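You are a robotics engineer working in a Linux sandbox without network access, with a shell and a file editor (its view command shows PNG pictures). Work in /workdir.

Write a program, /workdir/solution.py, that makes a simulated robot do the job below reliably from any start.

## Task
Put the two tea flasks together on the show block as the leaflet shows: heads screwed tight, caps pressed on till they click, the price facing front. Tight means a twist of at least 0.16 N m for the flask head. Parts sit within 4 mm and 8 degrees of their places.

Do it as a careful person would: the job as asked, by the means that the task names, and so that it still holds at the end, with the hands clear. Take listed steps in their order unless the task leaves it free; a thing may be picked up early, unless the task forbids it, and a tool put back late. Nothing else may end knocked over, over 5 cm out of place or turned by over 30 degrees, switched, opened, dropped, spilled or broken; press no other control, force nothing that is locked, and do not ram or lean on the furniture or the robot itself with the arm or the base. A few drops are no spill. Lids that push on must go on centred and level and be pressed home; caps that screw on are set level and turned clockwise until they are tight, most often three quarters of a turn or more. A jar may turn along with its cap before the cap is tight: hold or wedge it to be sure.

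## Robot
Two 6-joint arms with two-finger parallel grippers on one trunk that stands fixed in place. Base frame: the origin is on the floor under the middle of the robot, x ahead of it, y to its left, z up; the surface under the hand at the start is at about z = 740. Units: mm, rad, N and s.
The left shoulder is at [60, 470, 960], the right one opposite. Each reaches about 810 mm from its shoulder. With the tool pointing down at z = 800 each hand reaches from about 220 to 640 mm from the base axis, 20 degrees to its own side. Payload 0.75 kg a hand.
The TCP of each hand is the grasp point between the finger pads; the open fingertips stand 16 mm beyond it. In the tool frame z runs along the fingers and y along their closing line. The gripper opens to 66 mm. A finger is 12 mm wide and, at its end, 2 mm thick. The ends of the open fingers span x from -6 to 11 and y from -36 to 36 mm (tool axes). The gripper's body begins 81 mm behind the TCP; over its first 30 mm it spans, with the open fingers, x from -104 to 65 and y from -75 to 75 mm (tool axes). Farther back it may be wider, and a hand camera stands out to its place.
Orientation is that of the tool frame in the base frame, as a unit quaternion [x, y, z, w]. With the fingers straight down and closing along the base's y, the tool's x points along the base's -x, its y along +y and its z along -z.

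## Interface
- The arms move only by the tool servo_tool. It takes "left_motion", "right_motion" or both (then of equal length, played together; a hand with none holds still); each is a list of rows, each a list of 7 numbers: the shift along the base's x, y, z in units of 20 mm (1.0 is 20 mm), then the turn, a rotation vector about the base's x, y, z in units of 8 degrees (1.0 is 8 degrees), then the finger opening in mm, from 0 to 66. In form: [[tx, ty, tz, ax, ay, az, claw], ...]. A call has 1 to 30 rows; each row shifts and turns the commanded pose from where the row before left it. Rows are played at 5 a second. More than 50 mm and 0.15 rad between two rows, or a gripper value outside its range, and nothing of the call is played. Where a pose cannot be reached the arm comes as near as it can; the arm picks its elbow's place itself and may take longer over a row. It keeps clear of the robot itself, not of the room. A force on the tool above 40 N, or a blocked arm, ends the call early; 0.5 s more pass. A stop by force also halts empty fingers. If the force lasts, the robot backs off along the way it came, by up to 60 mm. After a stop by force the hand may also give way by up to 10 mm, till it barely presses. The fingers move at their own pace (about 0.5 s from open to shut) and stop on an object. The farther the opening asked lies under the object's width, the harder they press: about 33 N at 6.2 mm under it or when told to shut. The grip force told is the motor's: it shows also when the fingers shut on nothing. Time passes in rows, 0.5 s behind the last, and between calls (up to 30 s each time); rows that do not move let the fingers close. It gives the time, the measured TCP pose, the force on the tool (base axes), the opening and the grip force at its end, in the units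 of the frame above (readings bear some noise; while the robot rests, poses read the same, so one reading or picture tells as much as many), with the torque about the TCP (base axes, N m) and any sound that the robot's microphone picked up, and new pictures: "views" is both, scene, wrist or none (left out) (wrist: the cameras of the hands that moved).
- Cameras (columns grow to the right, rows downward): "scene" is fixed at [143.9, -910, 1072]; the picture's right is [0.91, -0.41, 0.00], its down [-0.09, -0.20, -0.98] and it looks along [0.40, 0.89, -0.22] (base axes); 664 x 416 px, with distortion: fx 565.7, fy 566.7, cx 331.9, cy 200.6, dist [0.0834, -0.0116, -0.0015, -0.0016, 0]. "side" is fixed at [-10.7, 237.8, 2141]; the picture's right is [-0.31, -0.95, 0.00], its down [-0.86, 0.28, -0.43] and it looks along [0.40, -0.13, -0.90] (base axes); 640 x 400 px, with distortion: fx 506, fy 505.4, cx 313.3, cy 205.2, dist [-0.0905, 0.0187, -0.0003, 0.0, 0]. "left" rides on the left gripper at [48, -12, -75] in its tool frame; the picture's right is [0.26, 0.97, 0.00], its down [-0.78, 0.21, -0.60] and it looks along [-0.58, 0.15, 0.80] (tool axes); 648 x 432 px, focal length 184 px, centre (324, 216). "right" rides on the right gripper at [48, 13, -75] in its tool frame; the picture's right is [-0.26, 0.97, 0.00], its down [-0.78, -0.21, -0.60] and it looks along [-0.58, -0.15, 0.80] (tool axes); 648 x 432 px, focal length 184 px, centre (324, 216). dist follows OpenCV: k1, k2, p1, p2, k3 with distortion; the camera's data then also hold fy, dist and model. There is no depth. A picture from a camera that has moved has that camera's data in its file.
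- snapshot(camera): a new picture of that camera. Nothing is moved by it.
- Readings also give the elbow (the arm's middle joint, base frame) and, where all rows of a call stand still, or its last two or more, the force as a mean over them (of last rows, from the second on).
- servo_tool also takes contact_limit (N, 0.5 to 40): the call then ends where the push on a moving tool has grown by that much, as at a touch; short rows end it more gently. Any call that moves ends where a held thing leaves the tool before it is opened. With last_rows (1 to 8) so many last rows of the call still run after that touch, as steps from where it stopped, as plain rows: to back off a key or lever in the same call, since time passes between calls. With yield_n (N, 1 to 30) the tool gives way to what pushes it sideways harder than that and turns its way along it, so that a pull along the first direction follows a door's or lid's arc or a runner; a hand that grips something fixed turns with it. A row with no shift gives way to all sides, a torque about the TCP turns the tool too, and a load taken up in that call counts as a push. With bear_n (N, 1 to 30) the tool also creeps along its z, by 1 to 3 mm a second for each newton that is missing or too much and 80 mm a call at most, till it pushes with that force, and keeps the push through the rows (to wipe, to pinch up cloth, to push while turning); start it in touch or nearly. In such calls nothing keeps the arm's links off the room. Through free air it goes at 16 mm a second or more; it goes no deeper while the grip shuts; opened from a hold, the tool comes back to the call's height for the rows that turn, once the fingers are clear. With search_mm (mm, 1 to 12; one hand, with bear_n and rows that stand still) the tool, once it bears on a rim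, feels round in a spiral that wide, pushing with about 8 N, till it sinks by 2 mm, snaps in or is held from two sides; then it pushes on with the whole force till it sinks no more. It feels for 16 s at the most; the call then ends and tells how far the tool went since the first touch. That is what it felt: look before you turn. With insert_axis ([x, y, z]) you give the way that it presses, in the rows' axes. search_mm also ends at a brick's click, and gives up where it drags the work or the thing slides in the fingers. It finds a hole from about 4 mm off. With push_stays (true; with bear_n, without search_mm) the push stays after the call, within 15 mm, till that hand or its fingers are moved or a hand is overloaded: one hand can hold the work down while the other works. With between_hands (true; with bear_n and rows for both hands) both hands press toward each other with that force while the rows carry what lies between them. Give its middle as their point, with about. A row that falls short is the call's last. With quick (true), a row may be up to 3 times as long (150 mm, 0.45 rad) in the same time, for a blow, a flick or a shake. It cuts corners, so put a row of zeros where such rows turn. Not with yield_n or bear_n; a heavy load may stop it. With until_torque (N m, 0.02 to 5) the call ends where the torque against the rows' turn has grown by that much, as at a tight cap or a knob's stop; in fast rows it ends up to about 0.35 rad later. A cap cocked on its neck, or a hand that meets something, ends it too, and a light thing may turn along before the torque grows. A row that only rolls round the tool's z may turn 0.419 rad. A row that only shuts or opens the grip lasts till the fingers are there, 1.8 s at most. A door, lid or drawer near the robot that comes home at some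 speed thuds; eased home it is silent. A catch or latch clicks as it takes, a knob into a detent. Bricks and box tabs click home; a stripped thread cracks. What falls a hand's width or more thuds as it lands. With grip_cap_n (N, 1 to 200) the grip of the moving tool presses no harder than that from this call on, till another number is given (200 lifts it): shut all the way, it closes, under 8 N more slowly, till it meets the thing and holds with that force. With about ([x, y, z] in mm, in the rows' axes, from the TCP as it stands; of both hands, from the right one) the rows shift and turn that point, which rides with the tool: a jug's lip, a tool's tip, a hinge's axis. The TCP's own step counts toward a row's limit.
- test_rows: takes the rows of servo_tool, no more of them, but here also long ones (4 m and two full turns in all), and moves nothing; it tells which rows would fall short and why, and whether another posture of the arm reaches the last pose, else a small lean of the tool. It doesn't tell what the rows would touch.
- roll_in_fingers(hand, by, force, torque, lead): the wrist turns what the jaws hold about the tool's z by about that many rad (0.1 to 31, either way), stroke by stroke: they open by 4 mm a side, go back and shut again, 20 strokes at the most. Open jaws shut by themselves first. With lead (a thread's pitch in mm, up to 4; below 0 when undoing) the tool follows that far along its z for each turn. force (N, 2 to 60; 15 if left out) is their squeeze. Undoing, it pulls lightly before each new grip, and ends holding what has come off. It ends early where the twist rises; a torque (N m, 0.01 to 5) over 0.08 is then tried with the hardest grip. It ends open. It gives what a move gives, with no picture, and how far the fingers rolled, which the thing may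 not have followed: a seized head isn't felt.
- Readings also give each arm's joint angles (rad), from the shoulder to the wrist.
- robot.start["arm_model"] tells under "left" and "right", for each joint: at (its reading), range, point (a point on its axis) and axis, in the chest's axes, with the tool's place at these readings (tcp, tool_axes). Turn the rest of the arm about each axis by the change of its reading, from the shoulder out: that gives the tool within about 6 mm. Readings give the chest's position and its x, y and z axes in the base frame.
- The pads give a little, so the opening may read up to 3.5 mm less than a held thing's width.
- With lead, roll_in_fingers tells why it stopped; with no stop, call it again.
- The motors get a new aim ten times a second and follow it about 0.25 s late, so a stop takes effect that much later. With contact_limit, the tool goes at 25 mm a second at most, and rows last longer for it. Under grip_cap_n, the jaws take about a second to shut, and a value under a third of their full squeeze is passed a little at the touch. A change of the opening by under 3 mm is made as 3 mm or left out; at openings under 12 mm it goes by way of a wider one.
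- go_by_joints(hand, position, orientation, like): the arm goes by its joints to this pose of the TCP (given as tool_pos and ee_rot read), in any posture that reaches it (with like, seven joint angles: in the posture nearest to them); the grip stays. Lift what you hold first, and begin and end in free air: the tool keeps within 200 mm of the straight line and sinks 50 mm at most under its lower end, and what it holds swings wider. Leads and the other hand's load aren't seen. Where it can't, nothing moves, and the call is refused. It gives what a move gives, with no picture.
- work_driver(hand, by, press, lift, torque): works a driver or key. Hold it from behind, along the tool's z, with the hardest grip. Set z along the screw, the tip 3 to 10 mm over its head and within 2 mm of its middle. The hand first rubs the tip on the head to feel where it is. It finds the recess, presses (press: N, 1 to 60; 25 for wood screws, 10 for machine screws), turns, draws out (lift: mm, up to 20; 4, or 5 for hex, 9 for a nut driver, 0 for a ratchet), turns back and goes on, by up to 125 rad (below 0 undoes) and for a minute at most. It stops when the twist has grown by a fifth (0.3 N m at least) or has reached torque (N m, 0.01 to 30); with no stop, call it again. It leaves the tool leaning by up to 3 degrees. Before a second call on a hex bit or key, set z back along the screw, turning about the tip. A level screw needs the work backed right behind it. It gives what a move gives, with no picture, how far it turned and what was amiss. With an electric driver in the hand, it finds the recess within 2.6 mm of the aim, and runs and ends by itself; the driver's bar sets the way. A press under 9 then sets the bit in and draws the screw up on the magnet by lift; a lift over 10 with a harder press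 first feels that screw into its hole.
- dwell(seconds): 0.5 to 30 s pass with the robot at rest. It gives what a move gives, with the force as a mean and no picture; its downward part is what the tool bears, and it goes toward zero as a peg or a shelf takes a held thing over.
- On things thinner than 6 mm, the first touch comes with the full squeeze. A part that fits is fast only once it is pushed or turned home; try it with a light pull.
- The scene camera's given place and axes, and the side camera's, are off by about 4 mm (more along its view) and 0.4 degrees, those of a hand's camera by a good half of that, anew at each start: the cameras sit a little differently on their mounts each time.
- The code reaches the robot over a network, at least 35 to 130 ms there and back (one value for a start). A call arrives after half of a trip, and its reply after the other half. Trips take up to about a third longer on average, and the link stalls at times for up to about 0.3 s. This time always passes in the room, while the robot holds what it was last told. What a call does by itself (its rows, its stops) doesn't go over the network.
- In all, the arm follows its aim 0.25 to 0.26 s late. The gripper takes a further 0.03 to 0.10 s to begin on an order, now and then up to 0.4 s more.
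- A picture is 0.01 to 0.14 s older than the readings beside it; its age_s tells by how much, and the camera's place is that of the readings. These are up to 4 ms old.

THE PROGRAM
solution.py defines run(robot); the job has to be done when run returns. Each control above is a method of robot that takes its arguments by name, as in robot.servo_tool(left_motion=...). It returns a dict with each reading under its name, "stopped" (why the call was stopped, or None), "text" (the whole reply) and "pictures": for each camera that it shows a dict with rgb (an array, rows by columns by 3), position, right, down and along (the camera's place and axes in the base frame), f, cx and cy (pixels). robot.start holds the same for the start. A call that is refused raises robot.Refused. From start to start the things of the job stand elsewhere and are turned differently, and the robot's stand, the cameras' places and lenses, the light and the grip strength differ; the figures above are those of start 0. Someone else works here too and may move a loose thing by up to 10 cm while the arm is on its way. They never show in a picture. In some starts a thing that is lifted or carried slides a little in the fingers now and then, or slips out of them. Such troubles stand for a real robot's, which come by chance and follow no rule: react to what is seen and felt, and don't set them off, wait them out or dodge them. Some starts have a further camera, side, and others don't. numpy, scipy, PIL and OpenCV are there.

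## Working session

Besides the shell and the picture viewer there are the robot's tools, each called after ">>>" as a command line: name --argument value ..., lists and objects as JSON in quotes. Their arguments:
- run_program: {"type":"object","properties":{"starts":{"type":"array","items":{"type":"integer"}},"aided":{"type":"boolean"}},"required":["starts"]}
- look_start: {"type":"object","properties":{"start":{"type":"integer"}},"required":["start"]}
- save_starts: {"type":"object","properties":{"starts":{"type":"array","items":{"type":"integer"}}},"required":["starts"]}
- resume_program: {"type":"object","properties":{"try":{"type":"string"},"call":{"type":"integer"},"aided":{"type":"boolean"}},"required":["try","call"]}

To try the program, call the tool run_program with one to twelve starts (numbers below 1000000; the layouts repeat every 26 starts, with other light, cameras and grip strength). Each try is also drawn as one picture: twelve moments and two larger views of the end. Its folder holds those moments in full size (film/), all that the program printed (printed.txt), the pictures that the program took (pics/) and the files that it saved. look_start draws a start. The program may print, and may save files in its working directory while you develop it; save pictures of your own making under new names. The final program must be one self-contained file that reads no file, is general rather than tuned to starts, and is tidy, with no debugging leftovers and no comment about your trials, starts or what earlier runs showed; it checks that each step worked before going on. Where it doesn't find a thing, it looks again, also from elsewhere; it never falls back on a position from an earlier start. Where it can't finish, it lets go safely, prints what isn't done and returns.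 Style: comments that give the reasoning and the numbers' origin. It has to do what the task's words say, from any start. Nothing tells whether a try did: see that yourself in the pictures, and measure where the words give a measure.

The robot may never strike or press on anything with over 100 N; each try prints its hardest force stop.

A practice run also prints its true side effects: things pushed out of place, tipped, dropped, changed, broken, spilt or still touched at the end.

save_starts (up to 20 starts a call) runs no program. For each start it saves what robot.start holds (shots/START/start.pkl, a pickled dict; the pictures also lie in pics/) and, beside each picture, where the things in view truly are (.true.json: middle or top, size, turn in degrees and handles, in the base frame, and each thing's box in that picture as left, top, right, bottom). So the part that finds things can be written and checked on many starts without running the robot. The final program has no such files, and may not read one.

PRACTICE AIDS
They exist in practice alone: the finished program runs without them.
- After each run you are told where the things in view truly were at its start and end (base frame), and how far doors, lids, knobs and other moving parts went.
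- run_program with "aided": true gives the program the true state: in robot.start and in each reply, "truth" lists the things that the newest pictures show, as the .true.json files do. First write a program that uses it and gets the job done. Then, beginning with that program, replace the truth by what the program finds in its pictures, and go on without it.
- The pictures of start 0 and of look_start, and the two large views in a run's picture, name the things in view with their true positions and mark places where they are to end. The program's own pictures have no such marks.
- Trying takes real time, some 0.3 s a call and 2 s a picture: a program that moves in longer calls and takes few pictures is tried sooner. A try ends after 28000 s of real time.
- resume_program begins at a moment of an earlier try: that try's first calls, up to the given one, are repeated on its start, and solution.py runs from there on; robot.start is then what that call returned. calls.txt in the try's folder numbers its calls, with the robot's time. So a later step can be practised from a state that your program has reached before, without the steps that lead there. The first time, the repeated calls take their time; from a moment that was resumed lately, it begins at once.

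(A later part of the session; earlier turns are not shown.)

```bash
cd /workdir; cat src/e_find.py src/f_room.py
```

```text
# ----------------------------------------------------------------------------
# Finding a part: its colour votes for places, and its edges decide.
# ----------------------------------------------------------------------------
CELL = 4.0
GRID = np.stack(np.meshgrid(np.arange(-380, 290, CELL), np.arange(-580, 581, CELL), indexing='ij'), -1)


def beyond(xy, x_range, y_range):
    """How far places lie outside a rectangle along x and along y; negative inside."""
    return np.abs(xy - [np.mean(x_range), np.mean(y_range)]) - [np.ptp(x_range) / 2, np.ptp(y_range) / 2]


def floor_under(xy):
    z = np.where(beyond(xy, BOARD_X, BOARD_Y).max(-1) < 0, BOARD_TOP, TABLE_TOP)
    for stand in STANDS.values():
        z = np.where(np.linalg.norm(xy - stand[:2], axis=-1) < 25, BOARD_TOP + 8, z)
    return np.where(beyond(xy, BLOCK_X, BLOCK_Y).max(-1) < 0, BLOCK_TOP, z)


def board_colour(picture, things):
    """The board's log-colour in this picture, which stands for light and camera; None if too little is seen."""
    points = np.array(list(itertools.product(np.linspace(*BOARD_X, 20)[1:-1], np.linspace(*BOARD_Y, 44)[1:-1],
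                                             [BOARD_TOP + 0.1])))
    seen = points[picture.sees(points, things, -3)]
    return np.median(picture.at(picture.log, picture.project(seen)), 0) if len(seen) > 40 else None


@functools.lru_cache(24)
def colour_votes(picture, colour):
    """A map of the picture: 1 on this colour, -1 on bare board or wood, 0 elsewhere."""
    r, g, b = np.moveaxis(picture.log - picture.board, 2, 0)
    light, warm, green = (r + g + b) / 3, r - b, g - (r + b) / 2
    # The limits lie midway between the colours' clusters, measured against the board under many lights.
    bare = ((light > -0.35) & (np.abs(warm) < 0.06) & (np.abs(green) < 0.04)
            | (light > -0.2) & (warm > 0.47) & (np.abs(green - 0.05) < 0.07))
    own = {'black': light < -0.65, 'green': (green > 0.15) & (warm < 0.52), 'yellow': (green > 0.16) & (warm > 0.6),
           'steel': (np.abs(green - 0.02) < 0.08) & (warm < 0.62),
           'red': (green < -0.08) | (light > -0.2) & (green < 0.02)}[colour]
    return np.where(bare, -1, own).astype(np.float32)


def covered(picture, things):
    """A map of the picture: where it shows the robot or one of these things."""
    pixels = np.stack(np.meshgrid(*(np.arange(1, n, 3) for n in picture.size)), -1)
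    rays = np.c_[(pixels.reshape(-1, 2) - picture.centre) / picture.f, np.ones(pixels.size // 2)] @ picture.T[:3, :3].T
    ends = picture.eye + rays * ((picture.eye[2] - TABLE_TOP) / np.maximum(-rays[:, 2:], 0.1))
    known = ~picture.sees(ends, things, -2.5)
    return cv2.resize(known.reshape(pixels.shape[:2]).astype(np.uint8), tuple(picture.size),
                      interpolation=cv2.INTER_NEAREST) > 0


def attitudes(kind):
    """The ways that a part can rest, as lists of poses over the point under its middle."""
    headings = [rot(a * DEG * EZ) for a in range(0, 360, 15)]
    if kind is SIGN:
        return [[pose(R=R) for R in headings if R[0, 0] > 0]]
    if kind is RING:
        return [[pose(R=R) for R in headings]]
    # On its side a part leans from its widest rim down to its foot.
    foot = kind.shape.tubes[0][1]
    over = rot((np.pi / 2 - np.arcsin((kind.width / 2 - foot) / kind.height)) * EY)
    return [[pose()], [pose(R=R) @ pose((-kind.height / 2, 0, foot), over) for R in headings]]


def restings(kind, xy, attitude):
    """The poses that the part may have at this place: near the board's edge it may lean over it."""
    outside = beyond(xy, BOARD_X, BOARD_Y)
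    out, radius = outside.max(), kind.shape.tubes[0][1] if kind.round else 0
    if not -6 < out < radius + 6 or attitude[2, 2] < 0.9:
        return [pose(np.r_[xy, floor_under(xy)]) @ attitude]
    outward = np.eye(3)[outside.argmax()] * np.sign(xy[outside.argmax()])
    tilt = np.arcsin(min((BOARD_TOP - TABLE_TOP) / (radius + max(out, 0) + 1e-6), 1))
    leaning = pose(np.r_[xy, TABLE_TOP + radius * np.sin(tilt)] - outward * np.sin(tilt) * kind.height / 2,
                   rot(tilt * np.cross(EZ, outward)))
    return [T @ attitude for T, possible in ((pose(np.r_[xy, BOARD_TOP]), out < 8), (leaning, kind.round),
                                             (pose(np.r_[xy, TABLE_TOP]), out > radius - 6)) if possible]


def rest_freedom(part, shift, turn):
    """How a part at rest may be off: one that stands on a level face can only slide and spin."""
    level = part.T[2, 2] > 0.999
    return freedom((shift, shift, 0.7 if level else 2),
                   (0.3 if level else 3,) * 2 + (0 if part.kind.round and level else turn,))


def judge(part, pictures, things, free, about=None, outlines_first=True):
    """Lay the part on the edges near its pose: (score, pose). The score is the share of its edges
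    that are found, less where its colour is missing; true poses get about 0.7, others under 0.45."""
    fit = Fit(pictures, [part], things, part.middle if about is None else about, free, ((8, outlines_first), (3, False)))
    points = apply(fit.move @ part.T, part.kind.inside)
    votes = np.concatenate([p.at(colour_votes(p, part.colour), p.project(points[p.sees(points, things)]))
                            for p in pictures])
    colour = votes.sum() / (np.abs(votes).sum() + 0.1 * len(votes) + 1)
    if part.placed and not (votes < 0).any():   # of a flask, often just the steel neck is in sight
        colour = max(colour, 0.5)
    return fit.total / (fit.count + 10) * min(colour + 0.3, 1), fit.move @ part.T


def best_of(sightings, enough=0.62):
    """The best of some (score, pose), which are worked out only until one is good enough."""
    best = 0, None
    for sighting in sightings:
        best = max(best, sighting, key=lambda s: s[0])
        if best[0] > enough:
            break
    return best


def sightings_near(part, pictures, things, free, spread=6):
    """Fits from the part's pose and, as one may catch on a shadow, from some places round it."""
    for by in np.vstack([np.zeros(3), circle(spread, 0, 5)]):
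        for outlines_first in (True, False):
            yield judge(part.at(shifted(part.T, by)), pictures, things, free, outlines_first=outlines_first)


def search(part, pictures, coloured, wooden, allowed):
    """The best (score, pose) for the part on the allowed cells; other coloured things get no votes."""
    kind, floor, things = part.kind, floor_under(GRID), coloured + wooden
    maps = [np.minimum(colour_votes(picture, part.colour), ~covered(picture, coloured)) for picture in pictures]

    @functools.lru_cache(None)
    def layer(level):
        points = np.dstack([GRID, floor + level * 2 * CELL + 3])
        uvs = [picture.project(points) for picture in pictures]
        votes = sum(p.at(m, uv) * p.shows(uv) for p, m, uv in zip(pictures, maps, uvs))
        return np.pad(votes, 25)

    def rough_sightings(poses):
        scores = np.zeros((len(poses), *floor.shape), np.float32)
        for score, attitude in zip(scores, poses):
            for i, j, level in np.round((apply(attitude, kind.inside) - 3 * EZ) / [CELL, CELL, 2 * CELL]).astype(int):
                score += layer(max(level, 0))[25 + i:, 25 + j:][:floor.shape[0], :floor.shape[1]] / len(kind.inside)
        best = scores.max(0) * allowed
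        for _ in range(4):
            i, j = np.unravel_index(best.argmax(), best.shape)
            if best[i, j] < 0.3:
                return
            best[np.linalg.norm(GRID - GRID[i, j], axis=2) < 45] = 0
            k = scores[:, i, j].argmax()
            # A colour blob hardly tells how a lying part is turned, nor its two ends apart.
            tries = poses[k % 2::2] if abs(poses[k][2, 2]) < 0.9 else [poses[k]]
            guesses = [part.at(T) for attitude in tries for T in restings(kind, GRID[i, j], attitude)]
            yield best_of((judge(guess, pictures, things, rest_freedom(guess, 5, 12)) for guess in guesses), 1)

    def sightings():
        for poses in attitudes(kind):
            for score, T in rough_sightings(poses):
                yield score, T
                if score > 0.15:
                    yield from sightings_near(part.at(T), pictures, things, rest_freedom(part.at(T), 5, 12), 8)

    return best_of(sightings())


# ----------------------------------------------------------------------------
# What stands where, and how a hand gets past it.
# ----------------------------------------------------------------------------
# Viewpoints (place, azimuth, tilt) with y counted toward the arm's own side. The first is where a hand
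# waits; the first four show that half of the table between them, the rest see behind the taller things.
VIEWS = [((-200, 340, 950), -15, 5), ((-40, 330, 960), 20, 20), ((-120, 150, 960), -60, 15), ((-230, 150, 930), 25, -5),
         ((0, 210, 950), -50, 35), ((-120, 430, 930), 50, 10), ((-240, 250, 900), -70, 0)]
FOUND, LIKELY = 0.5, 0.3            # scores at which a part is taken as found, and as worth a closer look


def locate_kit(picture):
    """The kit's frame in the base frame, to a centimetre or two."""
    fits = []
    for x, y in itertools.product(range(425, 726, 75), range(-240, 241, 60)):
        guess = pose((x, y, 0))
        fit = Fit([picture], [Body(b.shape, guess @ b.T) for b in (BOARD, BLOCK)], [], np.array([x, y, BLOCK_TOP]),
                  freedom((60, 60, 8), (0.5, 0.5, 6)), ((40, True), (15, True), (5, True)))
        fits.append((fit.total, fit.support, fit.move @ guess))
    _, support, T = max(fits, key=lambda f: f[0])
    if support < 0.45:
        raise Trouble('the board with the show block is not made out')
    return pose(np.r_[apply(T, (0, 0, BLOCK_TOP))[:2], 0], rot(heading(T[:3, 0]) * EZ))


def tool_axes(azimuth, tilt):
    """Fingers down, then leaning by tilt toward the azimuth; they close across that direction."""
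    return rot(azimuth * EZ) @ rot(-tilt * EY) @ DOWN


def strain(q, easy_reach=570):
    """How awkward a posture is for fine work: near full stretch or a joint's stop, the wrist straight or wound up."""
    reach, spare = np.linalg.norm(chain(q)[2][3]), np.minimum(q - JOINT_RANGE[:, 0], JOINT_RANGE[:, 1] - q)
    spare[1] *= 2                       # the shoulder moves the hand farthest, so it needs the least spare
    return ((max(reach - easy_reach, 0) / 8) ** 2 + (max(0.35 - abs(q[4]), 0) / 0.12) ** 2
            + (max(0.2 - spare.min(), 0) / 0.04) ** 2 + 0.3 * q[3] ** 2 + 0.1 * q[5] ** 2
            + 100 * (reach > WRIST_REACH - 4))


@functools.lru_cache(None)
def finger_skin(gap):
    return gripper(gap).skin(7)


class Room:
    def __init__(self, robot, kit):
        self.arms = {side: Arm(robot, side, kit) for side in (1, -1)}
        colours = {RING: 'yellow', STRAINER: 'steel', CAP: 'yellow', SIGN: 'red'}
        self.parts = {(kind, side): Part(kind, side, colours.get(kind, 'black' if side > 0 else 'green'))
                      for kind in STACK for side in ((0,) if kind is SIGN else (1, -1))}
        self.block = pose()                     # how far the show block, which lies loose, has moved
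        self.leaflet = Body(easel(25), pose())  # its place varies by that much, till it is measured
        # The robot's own platform reaches to x = 170 in the base frame.
        self.platform = Body(Shape(solids=[box((-200, 175), (-700, 700), (0, 880))]), inv(kit))

    # -- seeing ----------------------------------------------------------------

    def show_block(self):
        return [Body(body.shape, self.block @ body.T) for body in SHOW_BLOCK]

    def coloured(self, *but):
        for arm in self.arms.values():
            if arm.held:
                arm.held.T = arm.tool() @ arm.in_hand
        return [self.leaflet, self.platform] + [p for p in self.parts.values() if p.T is not None and p not in but]

    def things(self, *but):
        return self.coloured(*but) + FITTINGS + self.show_block()

    def look(self, arm, rough=False):
        picture = arm.snapshot(rough)
        picture.other_arm = self.arms[-arm.side].bodies()
        arm.locate(picture, [BOARD] + self.show_block(), self.coloured() + FITTINGS, rough)
        colour = board_colour(picture, self.things())
        picture.board = arm.board = arm.board if colour is None else colour
        return picture

    def survey(self):
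        """Calibrate both arms on the board, and find the parts in the same pictures."""
        for arm in self.arms.values():
            arm.jump(self.viewpoint(arm, (-200, 340, 980), 0, 0))
        pictures = {}
        for side, arm in self.arms.items():
            pictures[side] = []
            for k, view in enumerate(VIEWS[:4]):
                self.travel(arm, self.viewpoint(arm, *view))
                pictures[side].append(self.look(arm, rough=k < 2))
            for picture in pictures[side]:      # the first ones were placed by an arm that knew less
                arm.locate(picture, [BOARD] + self.show_block(), self.coloured() + FITTINGS)
            if np.median([picture.support for picture in pictures[side]]) < 0.45:
                raise Trouble(f'the {arm.name} camera does not make out the board')
            self.park(arm)
        pictures[0] = pictures[1] + pictures[-1]
        fit = max((Fit(pictures[0], [LEAFLET], [], LEAFLET.shape.bounds[0] * [1, 0, 1], freedom((6, 15, 0), (0, 0, 1)),
                       ((10, True), (4, True)), (0, start, 0)) for start in (0, -1.3, 1.3)), key=lambda f: f.support)
        if fit.support > 0.5:
            self.leaflet = Body(easel(3), fit.move)
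        # Tall and plainly coloured parts first, so that they are not taken for the others.
        for kind in (FLASK, HEAD, BOOT, RING, CAP, SIGN, STRAINER):
            for part in (p for p in self.parts.values() if p.kind is kind):
                self.spot(part, pictures[part.side], FOUND, GRID[..., 1] * part.side > -30)

    def spot(self, part, pictures, needed, allowed=True):
        """Search the pictures for a part whose place is not known; True if it is found."""
        for place in part.not_at:
            allowed = allowed & (np.linalg.norm(GRID - place, axis=2) > 30)
        score, T = search(part, pictures, self.coloured(part), FITTINGS + self.show_block(), allowed)
        part.T = T if score > needed else None
        return part.T is not None

    def tour(self, side):
        """Pictures from one viewpoint after another, beginning on that side."""
        for side in (side, -side):
            arm = self.use(side)
            for view in VIEWS:
                self.travel(arm, self.viewpoint(arm, *view))
                yield self.look(arm)

    def inspect(self, arm, point):
        """A picture of that point on the block, from as near and as steeply above as the arm manages with ease."""
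        options, ahead = [], heading(point - arm.base()[:3, 3])
        for aside, rise, distance, tilt in itertools.product((0, -25, 25), (55, 45, 35), (190, 240, 300, 370), (15, 30)):
            R = tool_axes(ahead + aside * DEG, tilt * DEG)
            eye = point - distance * rot((ahead + aside * DEG) * EZ) @ rot(rise * DEG * EY) @ EX
            options += [(strain(q, 560) + distance / 50 - rise / 10 + abs(aside) / 25 - tilt / 30, q)
                        for q in arm.solve(pose(eye - R @ arm.seat[:3, 3], R))]
        options.sort(key=lambda option: option[0])
        arm.opening = OPEN
        self.travel(arm, arm.sure(next((q for _, q in options if self.clearance(arm, [q], OPEN) > 16), None)))
        picture = self.look(arm)
        self.watch_block(arm, picture)
        return picture

    def confirm(self, part, picture):
        """Sharpen the pose of a part at rest; False if it is not where it was."""
        others, guesses = self.things(part), [part]
        if part.placed and len(Edges(picture, [part], others, 1).points) < 40:
            return True                         # too little of it is in sight to tell
        if not part.placed and part.kind.round and lean(part.T) < 25 * DEG:
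            guesses += [part.at(T) for T in restings(part.kind, part.middle[:2], pose()) if lean(T) + lean(part.T) > 0.1]
        # A part in its place has little play, so there the nearest fair fit is the right one.
        doubt, enough = (1.2, 0.45) if part.placed else (3, 0.62)
        score, T = best_of((best_of(sightings_near(guess, [picture], others, rest_freedom(guess, doubt, 4), 2 * doubt),
                                    enough) for guess in guesses), enough)
        if score > 0.35:
            T = levelled(T, part.T[2, 3]) if part.placed else T
            part.T = spun_like(T, part.T) if part.kind.round else T
        return score > 0.35

    def watch_block(self, arm, picture):
        """Measure the show block against the board, since work on it can shift it."""
        arm.locate(picture, [BOARD], self.things())
        fit = Fit([picture], self.show_block(), self.coloured() + FITTINGS, apply(self.block, BLOCK_TOP * EZ),
                  freedom((4, 4, 0), (0, 0, 2)), ((16, True), (6, True), (3, False)))
        if fit.support > 0.45:
            self.block = fit.move @ self.block

    # -- getting about ---------------------------------------------------------

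    def clearance(self, arm, path, gap, load=None, but=(), cap=20):
        """The least room (mm) that the hand, the forearm and a load (its points in the tool frame) keep."""
        fine = finger_skin(round(gap)) if load is None else np.vstack([finger_skin(round(gap)), load])
        points, spare = [], np.r_[np.zeros(len(fine)), np.full(len(PALM_SKIN), 3), np.full(6, 45)]
        for q in path:
            elbow, wrist = apply(arm.base(), chain(q + arm.x[:6])[2][2:4])
            points += [apply(arm.tool(q), np.vstack([fine, PALM_SKIN])), np.linspace(elbow, wrist, 6)]
        points, spare = np.vstack(points), np.tile(spare, len(path))
        obstacles = [TABLE, BOARD] + self.things(arm.held, *but) + self.arms[-arm.side].bodies()
        return min((body.distance(points, cap + 45) - spare).min() for body in obstacles).clip(None, cap)

    @staticmethod
    def raised(arm, q, z):
        """A posture with the tool at the height z, drawn toward the shoulder if the reach asks for it."""
        T = arm.tool(q)
        back = unit((arm.base()[:3, 3] - T[:3, 3]) * [1, 1, 0])
        options = (arm.solve(shifted(T, (z - T[2, 3]) * EZ + pull * back), q) for pull in range(0, 160, 15))
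        return q if z <= T[2, 3] else next((option for option in options if option is not None), None)

    def travel(self, arm, goal):
        """Take the hand to a posture: empty over the height of a flask, loaded no higher than needed."""
        load = apply(arm.in_hand, arm.held.kind.skin) if arm.held else None
        gap = arm.gap if arm.held else arm.opening
        # The hand trails its command by some millimetres; at either end it may be nearer than that to things.
        needed = min(14, self.clearance(arm, [arm.q, goal], gap, load) - 1.5)
        start, end = arm.tool()[:3, 3], arm.tool(goal)[:3, 3]
        lowest = 925 if not arm.held and np.linalg.norm(end - start) > 60 else min(start[2], end[2])
        for z in [lowest] + list(np.arange(max(start[2], end[2], lowest), 1130, 25)):
            stops = [arm.q, self.raised(arm, arm.q, z), self.raised(arm, goal, z), goal]
            if any(stop is None for stop in stops):
                continue
            legs = [(a, b) for a, b in zip(stops, stops[1:]) if a is not b]
            if all(self.clearance(arm, swing(a, b, 18), gap, load) >= needed for a, b in legs):
                return arm.play([q for a, b in legs for q in swing(a, b, 30 if arm.held else 40)])
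        raise Trouble(f'no free way for the {arm.name} hand')

    @staticmethod
    def viewpoint(arm, place, azimuth, tilt):
        T = pose(np.multiply(place, [1, arm.side, 1]), tool_axes(azimuth * arm.side * DEG, tilt * DEG))
        return arm.sure(min(arm.solve(T), key=strain, default=None))

    def parked(self, arm):
        return np.abs(self.viewpoint(arm, *VIEWS[0]) - arm.q).max() < 0.1

    def park(self, arm):
        if not self.parked(arm):
            self.travel(arm, self.viewpoint(arm, *VIEWS[0]))

    def use(self, side):
        """The arm of that side, once the other is out of its way."""
        self.park(self.arms[-side])
        return self.arms[side]
```

```bash
cd /workdir; cat src/g_hands.py
```

```text
# ----------------------------------------------------------------------------
# Taking a part and setting it down.
# ----------------------------------------------------------------------------
ALL_ROUND = np.arange(-180, 180, 10) * DEG


def grasp(height, azimuth, tilt, point=PAD):
    """The tool's pose in a part's frame, with the pads on either side of its axis."""
    R = tool_axes(azimuth, tilt)
    return pose(height * EZ - R @ point, R)


def grasps(part):
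    """The ways to hold a part. A round one is spun to suit instead; the fingers must miss a ring's loop."""
    azimuths = {RING: [a for a in ALL_ROUND if abs(np.sin(a)) < 0.8], SIGN: [0, np.pi]}.get(part.kind, [0])
    if lean(part.T) < 45 * DEG:
        heights, tilts = [part.kind.grip_height], range(0, 76, 5)
    else:                               # a fallen strainer's rim may lie out of reach, and its foot within
        heights, tilts = [part.kind.grip_height] + [15] * (part.kind is STRAINER), range(0, 176, 5)
    return [grasp(height, azimuth, tilt * DEG) for height in heights for azimuth in azimuths for tilt in tilts]


def opening_for(part, tool):
    """The opening that leaves 9 mm on either side of the part where the pads are."""
    height = apply(inv(part.T) @ tool, PAD)[2]
    widths = [2 * outer for _, outer, low, high in part.shape.tubes if low - 12 < height < high + 12]
    return min(OPEN, max(widths, default=part.kind.width) + 18)


def backed(tool, by):
    """The tool drawn up by that much, and back, which spares reach."""
    way = EZ - tool[:3, 2]
    return shifted(tool, by * way / way[2])


def clear_of(part, tool, over=26):
    """The tool backed off till its pads are that high over the part; the fingertips hang 9 mm lower."""
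    return backed(tool, max(apply(part.T, part.kind.skin)[:, 2].max() - apply(tool, PAD)[2], 4) + over)


class Hands(Room):
    # -- planning --------------------------------------------------------------

    @staticmethod
    def stances(arm, part, T, G, setting):
        """(cost, the part's pose, posture) for the grasp G on the part at T, cheapest first."""
        found = []
        for angle in ALL_ROUND if part.kind.round or setting and part.kind is RING else [0]:
            spun = T @ spin(angle)
            _, slope, upward = (spun @ G)[2, :3]
            if abs(slope) < 0.3 and upward < -0.2:              # the fingers close level, and come from above
                # A ring that arrives turned wrongly can be put right, but that takes more work.
                cost = 30 * slope ** 2 + (3 + abs(angle) if part.kind is RING and abs(angle) > DEG else 0)
                cost += 3.5 * max(upward + np.cos(40 * DEG), 0)     # a flat hand's camera sees little of the board
                found += [(cost + strain(q) + arm.dislike(q), spun, q) for q in arm.solve(spun @ G)]
        return sorted(found, key=lambda stance: stance[0])

    def crowding(self, arm, part, T, q):
        """The cost of what stands round the open hand at this posture and on its ways in; None if it hits."""
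        there, tool = part.at(T), arm.tool(q)
        opening = opening_for(there, tool)
        ways = [arm.line(end, 25, q) for end in (clear_of(there, tool), shifted(tool, (STACK[part.kind][2] + 25) * EZ))]
        if any(way is None for way in ways):
            return None
        room = self.clearance(arm, [q] + ways[0] + ways[1], opening, but=[part], cap=10)
        hand = apply(tool, np.vstack([finger_skin(round(opening)), PALM_SKIN]))
        return (1 - room / 10) ** 2 * 3 if room > 1 and there.distance(hand, 5).min() > 1 else None

    def best_stance(self, arm, part, stances):
        best = None
        for cost, T, q in stances:
            if best and cost >= best[0] or cost > 14:
                break
            crowding = self.crowding(arm, part, T, q)
            if crowding is not None and (best is None or cost + crowding < best[0]):
                best = cost + crowding, T, q
        return best

    def plan(self, arm, part, goal):
        """(cost, grasp, the part's pose, posture) to take the part so that it can be set at goal, or None."""
        options = []
        for G in grasps(part):
            taking = self.stances(arm, part, part.T, G, False)
            setting = taking and self.stances(arm, part, goal, G, True)
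            if setting:
                options.append((taking[0][0] + setting[0][0], G, taking, setting))
        best = None
        for least, G, taking, setting in sorted(options, key=lambda option: option[0]):
            if best and least >= best[0]:
                break
            taking = self.best_stance(arm, part, taking)
            setting = taking and self.best_stance(arm, part, setting)
            if setting and (best is None or taking[0] + setting[0] < best[0]):
                best = taking[0] + setting[0], G, *taking[1:]
        return best

    def free_places(self, part, arms):
        """A few roomy, level places within easy reach of these arms."""
        xy = GRID[::5, ::5].reshape(-1, 2)
        xy = xy[(np.abs(beyond(xy, BOARD_X, BOARD_Y).max(1)) > 40) & (beyond(xy, BLOCK_X, BLOCK_Y).max(1) > 45)
                & (np.abs(xy[:, 1]) < BOARD_Y[1])]
        points = np.c_[xy, floor_under(xy) + 5]
        room = np.min([body.distance(points, 100) for body in self.things(part)], 0)
        cost = (100 - room) / 15 + np.max([np.abs(np.linalg.norm(xy - a.base()[:2, 3], axis=1) - 460) for a in arms], 0) / 30
        cost += np.maximum(beyond(xy, BOARD_X, BOARD_Y).max(1), 0) / 50
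        for _ in range(3):
            place = xy[cost.argmin()]
            cost[np.linalg.norm(xy - place, axis=1) < 70] = np.inf
            yield place

    def rests(self, part, arms):
        """Poses in which a part can be put aside: standing if that can be done, else lying."""
        places = list(self.free_places(part, arms))
        for poses, xy in itertools.product(attitudes(part.kind), places):
            for attitude in poses[::2]:
                yield pose(np.r_[xy, floor_under(xy)]) @ attitude

    # -- the part in the fingers -----------------------------------------------

    def check_held(self, arm, picture):
        """Measure how the part sits in the fingers: it can slide and swivel between the pads."""
        part, tool = arm.held, arm.tool()
        if not self.holds(arm):
            raise Trouble(f'the {part.name} is not in the fingers')
        others, pad = self.things(part), apply(tool, PAD)
        free = freedom((2, 0.6, 2), (1, 3, 1), tool[:3, :3])
        forward = np.cross(tool[:3, 1], EZ)
        slides = [(0, 0, 0)] + sorted(itertools.product((0, -5, 5, -10, -16), (0, -5, 5), (0, -12, 12)),
                                      key=lambda s: np.linalg.norm(np.multiply(s, (1, 1.2, 0.6))))
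        guesses = (shifted(turned(part.T, swivel * DEG * tool[:3, 1], pad), down * EZ + ahead * forward)
                   for down, ahead, swivel in slides)
        sightings = (judge(part.at(T), [picture], others, free, pad, outlines_first)
                     for T in guesses for outlines_first in (False, True))
        # Threads and rims offer false edges, so a slide has to earn its place.
        sightings = ((score - 0.008 * np.linalg.norm(T[:3, 3] - part.T[:3, 3]), T) for score, T in sightings)
        score, T = best_of(itertools.islice(sightings, 6), 0.66)
        if score < 0.55:
            score, T = best_of(itertools.chain([(score, T)], sightings), 0.55)
        if score < 0.35:
            raise Trouble(f'the {part.name} sits oddly in the fingers')
        arm.in_hand = inv(tool) @ (spun_like(T, part.T) if part.kind.round else T)

    @staticmethod
    def holds(arm):
        """Fingers that are told to shut stay apart only on a thing."""
        return arm.opening == 0 and arm.gap > 0.6 * arm.held.kind.width

    # -- taking and setting ----------------------------------------------------

    def pick(self, arm, part, plan):
        """Take the part, looking thrice on the way in; False if it has moved, and must be planned for anew."""
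        _, G, part.T, q = plan

        def stays():
            planned, picture = part.T, self.look(arm)
            if not self.confirm(part, picture):
                self.lose(part, picture)
            if part.T is not None and np.linalg.norm(twist(part.T, planned) * np.repeat([1, 80], 3)) < 12:
                return True
            self.withdraw(arm, part.at(planned))
            return False

        arm.opening = opening_for(part, part.T @ G)
        self.travel(arm, arm.sure(arm.solve(clear_of(part, part.T @ G), q)))
        if not stays():
            return False
        arm.glide(clear_of(part, part.T @ G, 15), step=4)
        if not stays():
            return False
        arm.settle(clear_of(part, part.T @ G, 15), within=1.2)
        arm.glide(backed(part.T @ G, 4), step=6)
        if not stays():
            return False
        arm.glide(part.T @ G, step=3)
        arm.settle(part.T @ G, within=1.3)
        arm.grip(0, part.kind.grip_force)
        arm.held, arm.in_hand, part.not_at = part, inv(arm.tool()) @ part.T, []
        if not self.holds(arm):
            raise Trouble(f'the fingers shut without the {part.name}')
        part.unplace()
        self.lift(arm, shifted(arm.tool(), max(25, STACK[part.kind][2] + 12) * EZ))
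        self.check_held(arm, self.look(arm))
        return True

    def lose(self, part, picture):
        """The part is not where it was. It may have been moved a little way, so search this picture first."""
        place = part.middle[:2]
        if not self.spot(part, [picture], FOUND, np.linalg.norm(GRID - place, axis=2) < 130):
            part.not_at.append(place)

    def release(self, arm):
        part, arm.held = arm.held, None
        part.T = arm.tool() @ arm.in_hand
        arm.grip(opening_for(part, arm.tool()))
        self.withdraw(arm, part)

    def withdraw(self, arm, part):
        if self.clearance(arm, [arm.q], arm.opening) < 20 or part.distance(apply(arm.tool(), [PAD]), 60)[0] < 25:
            self.lift(arm, clear_of(part, arm.tool()))

    @staticmethod
    def lift(arm, T):
        """Go up to the pose T; where the reach runs out, swing up about the shoulder instead."""
        angle = (T[2, 3] - arm.tool()[2, 3]) / np.linalg.norm((T - arm.base())[:2, 3])
        arm.play(arm.line(T) or swing(arm.q, arm.q - angle * np.eye(6)[1], 8))

    def hover(self, arm, goal, height):
        """Bring the held part to that height over goal; gives how it is to be spun there, None if it cannot be."""
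        stance = self.best_stance(arm, arm.held, self.stances(arm, arm.held, goal, inv(arm.in_hand), True))
        if stance is None:
            return None
        _, T, q = stance
        self.travel(arm, arm.sure(arm.solve(shifted(T, height * EZ) @ inv(arm.in_hand), q)))
        return inv(goal) @ T

    def set_down(self, arm, rest):
        """Put the held part on a free place; False if the way it is held does not allow that pose."""
        spun = self.hover(arm, rest, 25)
        if spun is None:
            return False
        try:
            self.check_held(arm, self.look(arm))
        except Trouble:
            if not self.holds(arm):
                raise
        arm.glide(shifted(rest @ spun, -1.5 * EZ) @ inv(arm.in_hand), step=4, free=False)
        part = arm.held
        self.release(arm)
        part.T = rest @ spun
        return True

    def put_aside(self, arm):
        if not any(self.set_down(arm, rest) for rest in self.rests(arm.held, [arm])):
            raise Trouble(f'there is no place for the {arm.held.name}')
```

```bash
cd /workdir; cat src/h_job.py
```

```text
# ----------------------------------------------------------------------------
# The job.
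# ----------------------------------------------------------------------------
FINGERTIPS = np.array([9.0, 0.0, 16.0])     # the corner of the shut fingers that touches first when they lean
TURNING_HEIGHT = {FLASK: 130.5, HEAD: 14.0}     # of the pads; on a flask they take the neck, above the ring
HIDDEN = 55 * DEG                           # a loop this near to pointing away from the camera is behind its flask


class Job(Hands):
    def mate(self, part):
        return self.parts.get((STACK[part.kind][0], part.side))

    def goal(self, part):
        """Where the part belongs, by where its mate stands now. Loops point straight outward."""
        mate, height = self.mate(part), STACK[part.kind][1] - part.sunk
        foot = mate.T[:3, 3] if mate else apply(self.block, SEATS.get(part.side, SLOT))
        return pose(foot + height * EZ, self.block[:3, :3]) @ spin(part.side * np.pi / 2)

    # -- putting a part in its place -------------------------------------------

    def find(self, part):
        """Look for a part whose whereabouts are not known; it may be in its place after all."""
        pictures = []
        for picture in self.tour(part.side or 1):
            pictures.append(picture)
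            part.T = self.goal(part)
            if self.seated(part, picture, FOUND) or part.T is not None or self.spot(part, pictures[-4:], FOUND):
                return
        if not self.spot(part, pictures, LIKELY):
            part.not_at = []
            raise Trouble(f'the {part.name} is nowhere to be seen')

    def check_placed(self, arm, part, picture):
        """Sharpen the pose of a part in its place. Where one camera misses it, the other hand's has a look."""
        if self.confirm(part, picture):
            return
        other = self.arms[-arm.side]
        there = self.confirm(part, self.inspect(other, part.middle))
        self.park(other)
        if not there:
            for lost in [part] + [p for p in self.parts.values() if p.placed and self.mate(p) is part]:
                lost.T, lost.placed, lost.finished = None, False, False
            raise Trouble(f'the {part.name} is not in its place')

    def fetch(self, part):
        """Take the part so that it can go to its place, or else move it to where it can be taken so."""
        goal = self.goal(part)
        own = min(self.arms.values(), key=lambda arm: np.linalg.norm(arm.base()[:3, 3] - goal[:3, 3]))
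        arms = [own, self.arms[-own.side]]
        for arm in arms[:1] if part.side else arms:
            plan = self.plan(self.use(arm.side), part, goal)
            if plan:
                self.pick(arm, part, plan)
                return

        def detours():
            start = part.T
            for arm in arms:
                for rest in self.rests(part, [own, arm]):
                    plan = self.plan(arm, part, rest)
                    part.T = rest
                    onward = plan and self.plan(own, part, goal)
                    part.T = start
                    if onward:
                        yield 1 / (plan[0] + onward[0]), (arm, plan, rest)

        _, detour = best_of(detours(), 1 / 3)
        if detour is None:
            part.not_at.append(part.middle[:2])     # it may have been something else that was taken for it
            part.T = None
            raise Trouble(f'the {part.name} cannot be taken where it lies')
        arm, plan, rest = detour
        if self.pick(self.use(arm.side), part, plan) and not self.set_down(arm, rest):
            self.put_aside(arm)

    def insert(self, arm):
        """Lower the held part into or onto its mate, by sight of both, and see that it sits."""
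        part = arm.held
        mate, depth = self.mate(part), STACK[part.kind][2]
        spun = self.hover(arm, self.goal(part), depth + 25)
        if spun is None:
            return self.put_aside(arm)

        def aim(height):
            return shifted(self.goal(part) @ spun, height * EZ) @ inv(arm.in_hand)

        def measure():
            picture = self.look(arm)
            self.check_held(arm, picture)
            if mate:
                self.check_placed(arm, mate, picture)

        def left_to_go():
            return apply(arm.tool(), arm.in_hand[:3, 3])[2] - self.goal(part)[2, 3]

        def lower(height, wiggle=0):
            T = shifted(arm.tool(), (height - left_to_go()) * EZ)
            arm.glide(T, step=3, free=False)
            if wiggle:
                arm.play(arm.sure(arm.follow([shifted(T, by) for by in circle(wiggle, 0, 12)] + [T] * 2)), free=False)

        def enters(height):
            # The joints are so soft that a part which lands on the rim presses with a few newtons only.
            for wiggle in (0, 1.5, 3):
                lower(height, wiggle)
                self.check_held(arm, self.look(arm))
                if left_to_go() < max(height, 0) + 3:
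                    return True
            return False

        measure()
        arm.glide(aim(depth + 6), step=5)
        for _ in range(3):
            measure()
            if arm.near(aim(depth + 6), arm.in_hand[:3, 3], 0.9):
                break
            arm.settle(aim(depth + 6), arm.in_hand[:3, 3], 0.7)
        if not enters(depth - 8) or depth > 8 and part.kind is not STRAINER and not enters(-1.5):
            raise Trouble(f'the {part.name} does not go in')
        if part.kind is STRAINER:
            lower(2.5)          # the fingers on its rim meet the neck, so it slides the last bit by itself
        self.release(arm)
        part.T = self.goal(part) @ spun
        if not self.seated(part, self.look(arm)):
            raise Trouble(f'the {part.name} does not sit right')

    def seated(self, part, picture, needed=0.35):
        """Whether the part is level, centred and down on its mate; if not, it is to be taken up again."""
        goal = self.goal(part)
        free = freedom((1.5, 1.5, 1.5), (2, 2, 0 if part.kind.round else 4))
        score, T = best_of(sightings_near(part, [picture], self.things(part), free, 4))
        off = T[:3, 3] - goal[:3, 3] if score > needed else None
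        sits = off is not None and np.hypot(*off[:2]) < 3.7 and abs(off[2]) < 3 and lean(T) < 5 * DEG
        part.T = levelled(T, goal[2, 3]) if sits else None if off is None else T
        part.placed, part.finished = sits, sits and part.kind not in (RING, HEAD, CAP)
        return sits

    # -- turning ---------------------------------------------------------------

    def turning_stance(self, arm, part, span, reach):
        """(tilt, middle azimuth, span, postures) for strokes about the part's axis. Friction in a stretched
        arm reads as force and would trip the 40 N stop, so a wrist that is to press keeps within less reach."""
        foot, options = pose(part.T[:3, 3]), []
        ahead = heading(foot[:3, 3] - arm.base()[:3, 3])
        for tilt, aside, share in itertools.product(range(35, 81, 5), (0, -12, 12, -24, 24), (1, 0.7, 0.45)):
            poses = [foot @ grasp(TURNING_HEIGHT[part.kind], ahead + aside * DEG + a * share * span, tilt * DEG)
                     for a in np.linspace(0.5, -0.5, 9)]
            for path in filter(None, (arm.follow(poses, q) for q in arm.solve(poses[0]))):
                cost = max(strain(q, reach) + arm.dislike(q) for q in path) + 6 * (1 - share) + abs(aside) / 24
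                options.append((cost, (tilt * DEG, ahead + aside * DEG, share * span, path)))
        for _, stance in sorted(options, key=lambda option: option[0]):
            if self.clearance(arm, stance[3][::2], OPEN, cap=5) > 1.5:
                return stance
        raise Trouble(f'the {arm.name} hand cannot turn the {part.name}')

    def reach_round(self, arm, part, T, q):
        """Bring the open hand to the pose T at the part: round its axis if it is there already."""
        arm.opening = OPEN
        near = np.linalg.norm(apply(arm.tool(), PAD) - apply(T, PAD)) < 15
        path = arm.line(T, 20) if near else None
        if path and np.abs(path[-1] - q).max() < 0.5:
            arm.play(path)
        else:
            self.withdraw(arm, part)
            self.travel(arm, arm.sure(arm.solve(clear_of(part, T), q)))
            before = part.T
            self.check_placed(arm, part, self.look(arm))
            T = shifted(T, part.T[:3, 3] - before[:3, 3])
            arm.settle(clear_of(part, T), within=2)
            arm.glide(T)
        arm.settle(T, within=1.5)

    def stroke(self, arm, part, stance, angle, press):
        """Grip, turn clockwise by that angle while pressing down, and let go; gives the turn made."""
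        tilt, middle, span, path = stance
        foot = part.T[:3, 3]
        self.reach_round(arm, part, pose(foot) @ grasp(TURNING_HEIGHT[part.kind], middle + angle / 2, tilt),
                         path[round((1 - angle / span) * 4)])
        arm.grip(0, 30)
        if arm.gap < 30:
            raise Trouble(f'the fingers shut without the {part.name}')
        start, foot = arm.tool(), part.T[:3, 3]
        # The flask has play on the block; a small shift with each stroke works it to the middle of its seat.
        centring = (apply(self.block, SEATS[part.side]) - foot).clip(-0.7, 0.7) * [1, 1, 0]
        end = shifted(turned(start, -angle * EZ, foot), centring)
        if press:
            arm.play([arm.q] * (2 + press // 5), -press * EZ, free=False)
        arm.glide(end, step=16, push=-press * EZ, free=False)
        if press:
            arm.play([arm.sure(arm.solve(end, arm.q))] * 3, free=False)
        arm.grip(OPEN)
        return -twist(arm.tool(), start)[5]

    def turn(self, arm, part, stance, angle, press):
        """Turn the part clockwise in even strokes, and draw back; gives the turn made."""
        span, made = stance[2], 0
        for strokes_left in range(int(abs(angle) / span + 0.95) or 1, 0, -1):
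            step = self.stroke(arm, part, stance, np.clip((angle - made) / strokes_left, -span, span), press)
            made += step
            if press:
                part.sink_to(min(part.sunk + PITCH * step / (2 * np.pi), HEAD_TRAVEL))
            self.check_placed(arm, part, self.look(arm))
        self.withdraw(arm, part)
        return made

    def see_loop(self, ring, picture):
        """Measure where the ring's loop points. If it is not seen it is behind the flask, and is taken to be
        at the clockwise end of that stretch, so that no turn overshoots."""
        self.confirm(self.mate(ring), picture)
        loop, others = Part(LOOP, 0, 'yellow'), self.things(ring)
        foot = self.goal(ring)[:3, 3]
        poses = [pose(foot) @ spin(a * DEG) for a in range(0, 360, 4)]
        points = np.vstack([apply(T, LOOP.inside[:40]) for T in poses])
        yellow = picture.at(colour_votes(picture, 'yellow'), picture.project(points)) > 0.3
        votes = (np.where(yellow, 1, -0.5) * picture.sees(points, others)).reshape(len(poses), -1).sum(1)
        others.append(Body(Shape(tubes=RING.shape.tubes), poses[0]))
        score, T = best_of(judge(loop.at(poses[k]), [picture], others, freedom((0.7, 0.7, 0.7), (0, 0, 4)), foot)
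                           for k in np.argsort(-votes)[:4] if votes[k] > 8)
        ring.T = pose(foot) @ spin(heading(T[:3, 0]) if score > 0.35 else heading(foot - picture.eye) - HIDDEN)
        return score > 0.35

    def loop_error(self, ring):
        """How far the loop has to turn clockwise to point outward."""
        return wrap(heading(ring.T[:3, 0]) - heading(self.goal(ring)[:3, 0]))

    def point_loop(self, arm, ring):
        """Turn the flask, and the ring with it, till the loop points outward: by the neck while that is bare,
        else by the head, and then hardly backward, so as not to undo it."""
        head, stance, seen = self.parts[HEAD, ring.side], None, True
        handle, back = (head, 12 * DEG) if head.placed else (self.mate(ring), np.pi)
        for _ in range(7):
            if seen and abs(self.loop_error(ring)) < 3.5 * DEG:
                return
            stance = stance or self.turning_stance(arm, handle, 60 * DEG, 572)
            self.turn(arm, handle, stance, (self.loop_error(ring) + back) % (2 * np.pi) - back, 0)
            seen = self.see_loop(ring, self.inspect(arm, ring.middle))
        raise Trouble(f'the {ring.name} does not follow its flask')

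    def depth_seen(self, head, picture):
        """How far the head has sunk on its flask; None if the picture does not tell."""
        top = self.mate(head).T[:3, 3] + STACK[HEAD][1] * EZ
        score, T = best_of((judge(head.at(pose(top - share * HEAD_TRAVEL * EZ)), [picture], self.things(head),
                                  freedom((0.4, 0.4, 2), (0.3, 0.3, 0))) for share in (1, 0.5, 0)), 1)
        return top[2] - T[2, 3] if score > 0.35 else None

    def screw(self, arm, head):
        """Screw the head tight, then go on turning, flask and all, till the loop points outward again.

        The other hand cannot reach this seat to hold the flask, so the turning hand wedges it down.
        The flask then slips on its boot at about 0.055 N m + 8.8 mm times the press: 14 N hold it
        while the head runs down, and a loop that follows the hand under 20 N or more shows that the
        head has borne over 0.23 N m.
        """
        ring, mark = self.parts[RING, head.side], None
        wide, narrow = self.turning_stance(arm, head, 60 * DEG, 555), self.turning_stance(arm, head, 26 * DEG, 548)
        for _ in range(10):
            if head.tight:
                return self.point_loop(arm, ring)
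            if mark is None:                    # run the head down, or bring the loop round into sight
                turn = self.turn(arm, head, wide, 2 * np.pi * max((HEAD_TRAVEL - head.sunk) / PITCH, 1 / 3), 14)
            else:                               # after a setback, keep farther from the force stop
                turn = self.turn(arm, head, narrow, 52 * DEG, max(24 - 2 * len(arm.shunned), 20))
            picture = self.inspect(arm, ring.middle)
            seen, depth = self.see_loop(ring, picture), self.depth_seen(head, picture)
            if depth is not None and depth < 2.7:
                head.sink_to(max(depth, 0))
                head.placed, mark = depth > 1.2, None
                if not head.placed:
                    raise Trouble(f'the thread of the {head.name} has not taken')
                continue
            loop = heading(ring.T[:3, 0])
            # Over two strokes, a share of 0.68 means that the flask followed all through the second.
            head.tight = seen and mark is not None and wrap(mark - loop) > 0.68 * turn > 20 * DEG
            in_sight_for = (loop - heading(ring.middle - picture.eye) - HIDDEN) % (2 * np.pi)
            mark = loop if seen and in_sight_for > 55 * DEG else None
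        raise Trouble(f'the {head.name} does not get tight')

    # -- pressing --------------------------------------------------------------

    def click(self, arm, cap):
        """Press the cap's middle with the shut fingertips, harder and harder, till it is heard to click."""
        if cap.sunk:
            return
        ahead = heading(cap.T[:3, 3] - arm.base()[:3, 3])

        def touch(azimuth, tilt, over):
            return pose(cap.T[:3, 3]) @ grasp(CAP.height + over, azimuth, tilt, FINGERTIPS)

        def clicked():
            return 'snap' in arm.heard or 'click' in arm.heard

        stances = [(strain(q, 548) + arm.dislike(q) + tilt / 20, ahead + aside * DEG, tilt * DEG, q)
                   for tilt in range(30, 71, 5) for aside in (0, -15, 15, -30, 30)
                   for q in arm.solve(touch(ahead + aside * DEG, tilt * DEG, 0))]
        _, azimuth, tilt, q = arm.sure(min(stances, key=lambda stance: stance[0], default=None))
        arm.opening = OPEN
        self.travel(arm, arm.sure(arm.solve(touch(azimuth, tilt, 22), q)))
        self.check_placed(arm, cap, self.look(arm))
        arm.grip(0, 30)
        # The 40 N stop acts a quarter of a second late, so a brisk push gets some 20 N further.
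        for forces, rows in ((range(12, 41, 4), 2), ([48], 5), ([62], 5)):
            arm.glide(touch(azimuth, tilt, 4))
            arm.settle(touch(azimuth, tilt, 4), FINGERTIPS, 0.8)
            arm.heard = ''
            with contextlib.suppress(Stopped):
                arm.glide(touch(azimuth, tilt, -1), step=3, free=False)
                q = arm.q
                for force in forces:
                    if not clicked():
                        arm.play([q] * rows, -force * EZ, free=False)
                arm.play([q] * 4, free=False)
            if clicked():
                cap.sink_to(CAP_TRAVEL)
            arm.glide(touch(azimuth, tilt, 22))
            if cap.sunk:
                return arm.grip(OPEN)
        raise Trouble(f'the {cap.name} does not click')

    # -- the whole of it -------------------------------------------------------

    def advance(self, part):
        holder = next((arm for arm in self.arms.values() if arm.held), None)
        if holder and holder.held is not part:
            self.put_aside(holder)
        elif holder:
            self.insert(holder)
        elif part.T is None:
            self.find(part)
        elif not part.placed:
            if part.kind is SIGN:               # its slot has little play, so the block is measured anew
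                self.inspect(self.use(1), self.goal(part)[:3, 3])
            self.fetch(part)
        else:
            {RING: self.point_loop, HEAD: self.screw, CAP: self.click}[part.kind](self.use(part.side), part)
            part.finished = True

    def review(self):
        """Look the finished display over; True if the later work has left the earlier as it was."""
        for side in (1, -1):
            arm, ring = self.use(side), self.parts[RING, side]
            picture = self.inspect(arm, ring.middle)
            ring.finished = self.see_loop(ring, picture) and abs(self.loop_error(ring)) < 5.5 * DEG
            for key in ((CAP, side), (SIGN, 0)):
                self.check_placed(arm, self.parts[key], picture)
        self.park(arm)
        return not self.undone()

    def undone(self):
        return [part for part in self.parts.values() if not part.finished]

    def recover(self):
        """Get the hands into free air after a setback, and forget the place of what has left the fingers."""
        for arm in self.arms.values():
            arm.shunned.append(arm.q)
            if arm.held and not self.holds(arm):
                arm.held.T, arm.held = None, None
            if arm.held:
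                if self.clearance(arm, [arm.q], arm.gap, apply(arm.in_hand, arm.held.kind.skin)) < 10:
                    self.lift(arm, shifted(arm.tool(), (STACK[arm.held.kind][2] + 12) * EZ))
            elif not self.parked(arm):
                arm.grip(OPEN)
                self.lift(arm, backed(arm.tool(), 45))
                self.park(arm)
                arm.jump(self.viewpoint(arm, *VIEWS[0]))    # makes the commanded pose certain again

    def work(self):
        """Do the parts in the leaflet's order. A part takes three steps at most when all goes well."""
        upset, steps = False, collections.Counter()
        while True:
            part = next(iter(self.undone()), None)
            steps[part] += 1
            if steps[part] > 20:
                raise Trouble(f'the {part.name if part else "last look"} failed again and again')
            try:
                if upset:
                    self.recover()
                if part:
                    self.advance(part)
                elif self.review():
                    return
                upset = False
            except Trouble as trouble:
                print(f'Trying again: {trouble}.')
                upset = True
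            if part and part.finished:
                for arm in self.arms.values():
                    arm.shunned = []

    def let_go(self):
        """Set down what is held and get the hands clear, as far as that can be done."""
        with contextlib.suppress(Trouble):
            self.recover()
        for arm in self.arms.values():
            with contextlib.suppress(Trouble):
                if arm.held:
                    self.put_aside(arm)
                self.park(arm)


def overviews(robot):
    """Pictures that may show the whole kit: those of the start, then new ones."""
    cameras = [name for name in ('scene', 'side', 'left', 'right') if name in robot.start['pictures']]
    yield from (robot.start['pictures'][name] for name in cameras)
    yield from (robot.snapshot(camera=name)['pictures'][name] for name in cameras)


def begin(robot):
    """A job whose arms are calibrated on the kit; None if the kit is not found."""
    for overview in overviews(robot):
        try:
            job = Job(robot, locate_kit(Picture(overview)))
            job.survey()
            return job
        except Trouble as trouble:
            print(f'Looking again: {trouble}.')
    return None


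def run(robot):
    job = begin(robot)
    if job is None:
        print('Nothing is done: the kit was not found.')
        return
    try:
        job.work()
        print('Done: both flasks and the price sign stand on the show block.')
    except Trouble as trouble:
        job.let_go()
        print(f'Given up: {trouble}. Not done: {", ".join(part.name for part in job.undone()) or "that look"}.')
```

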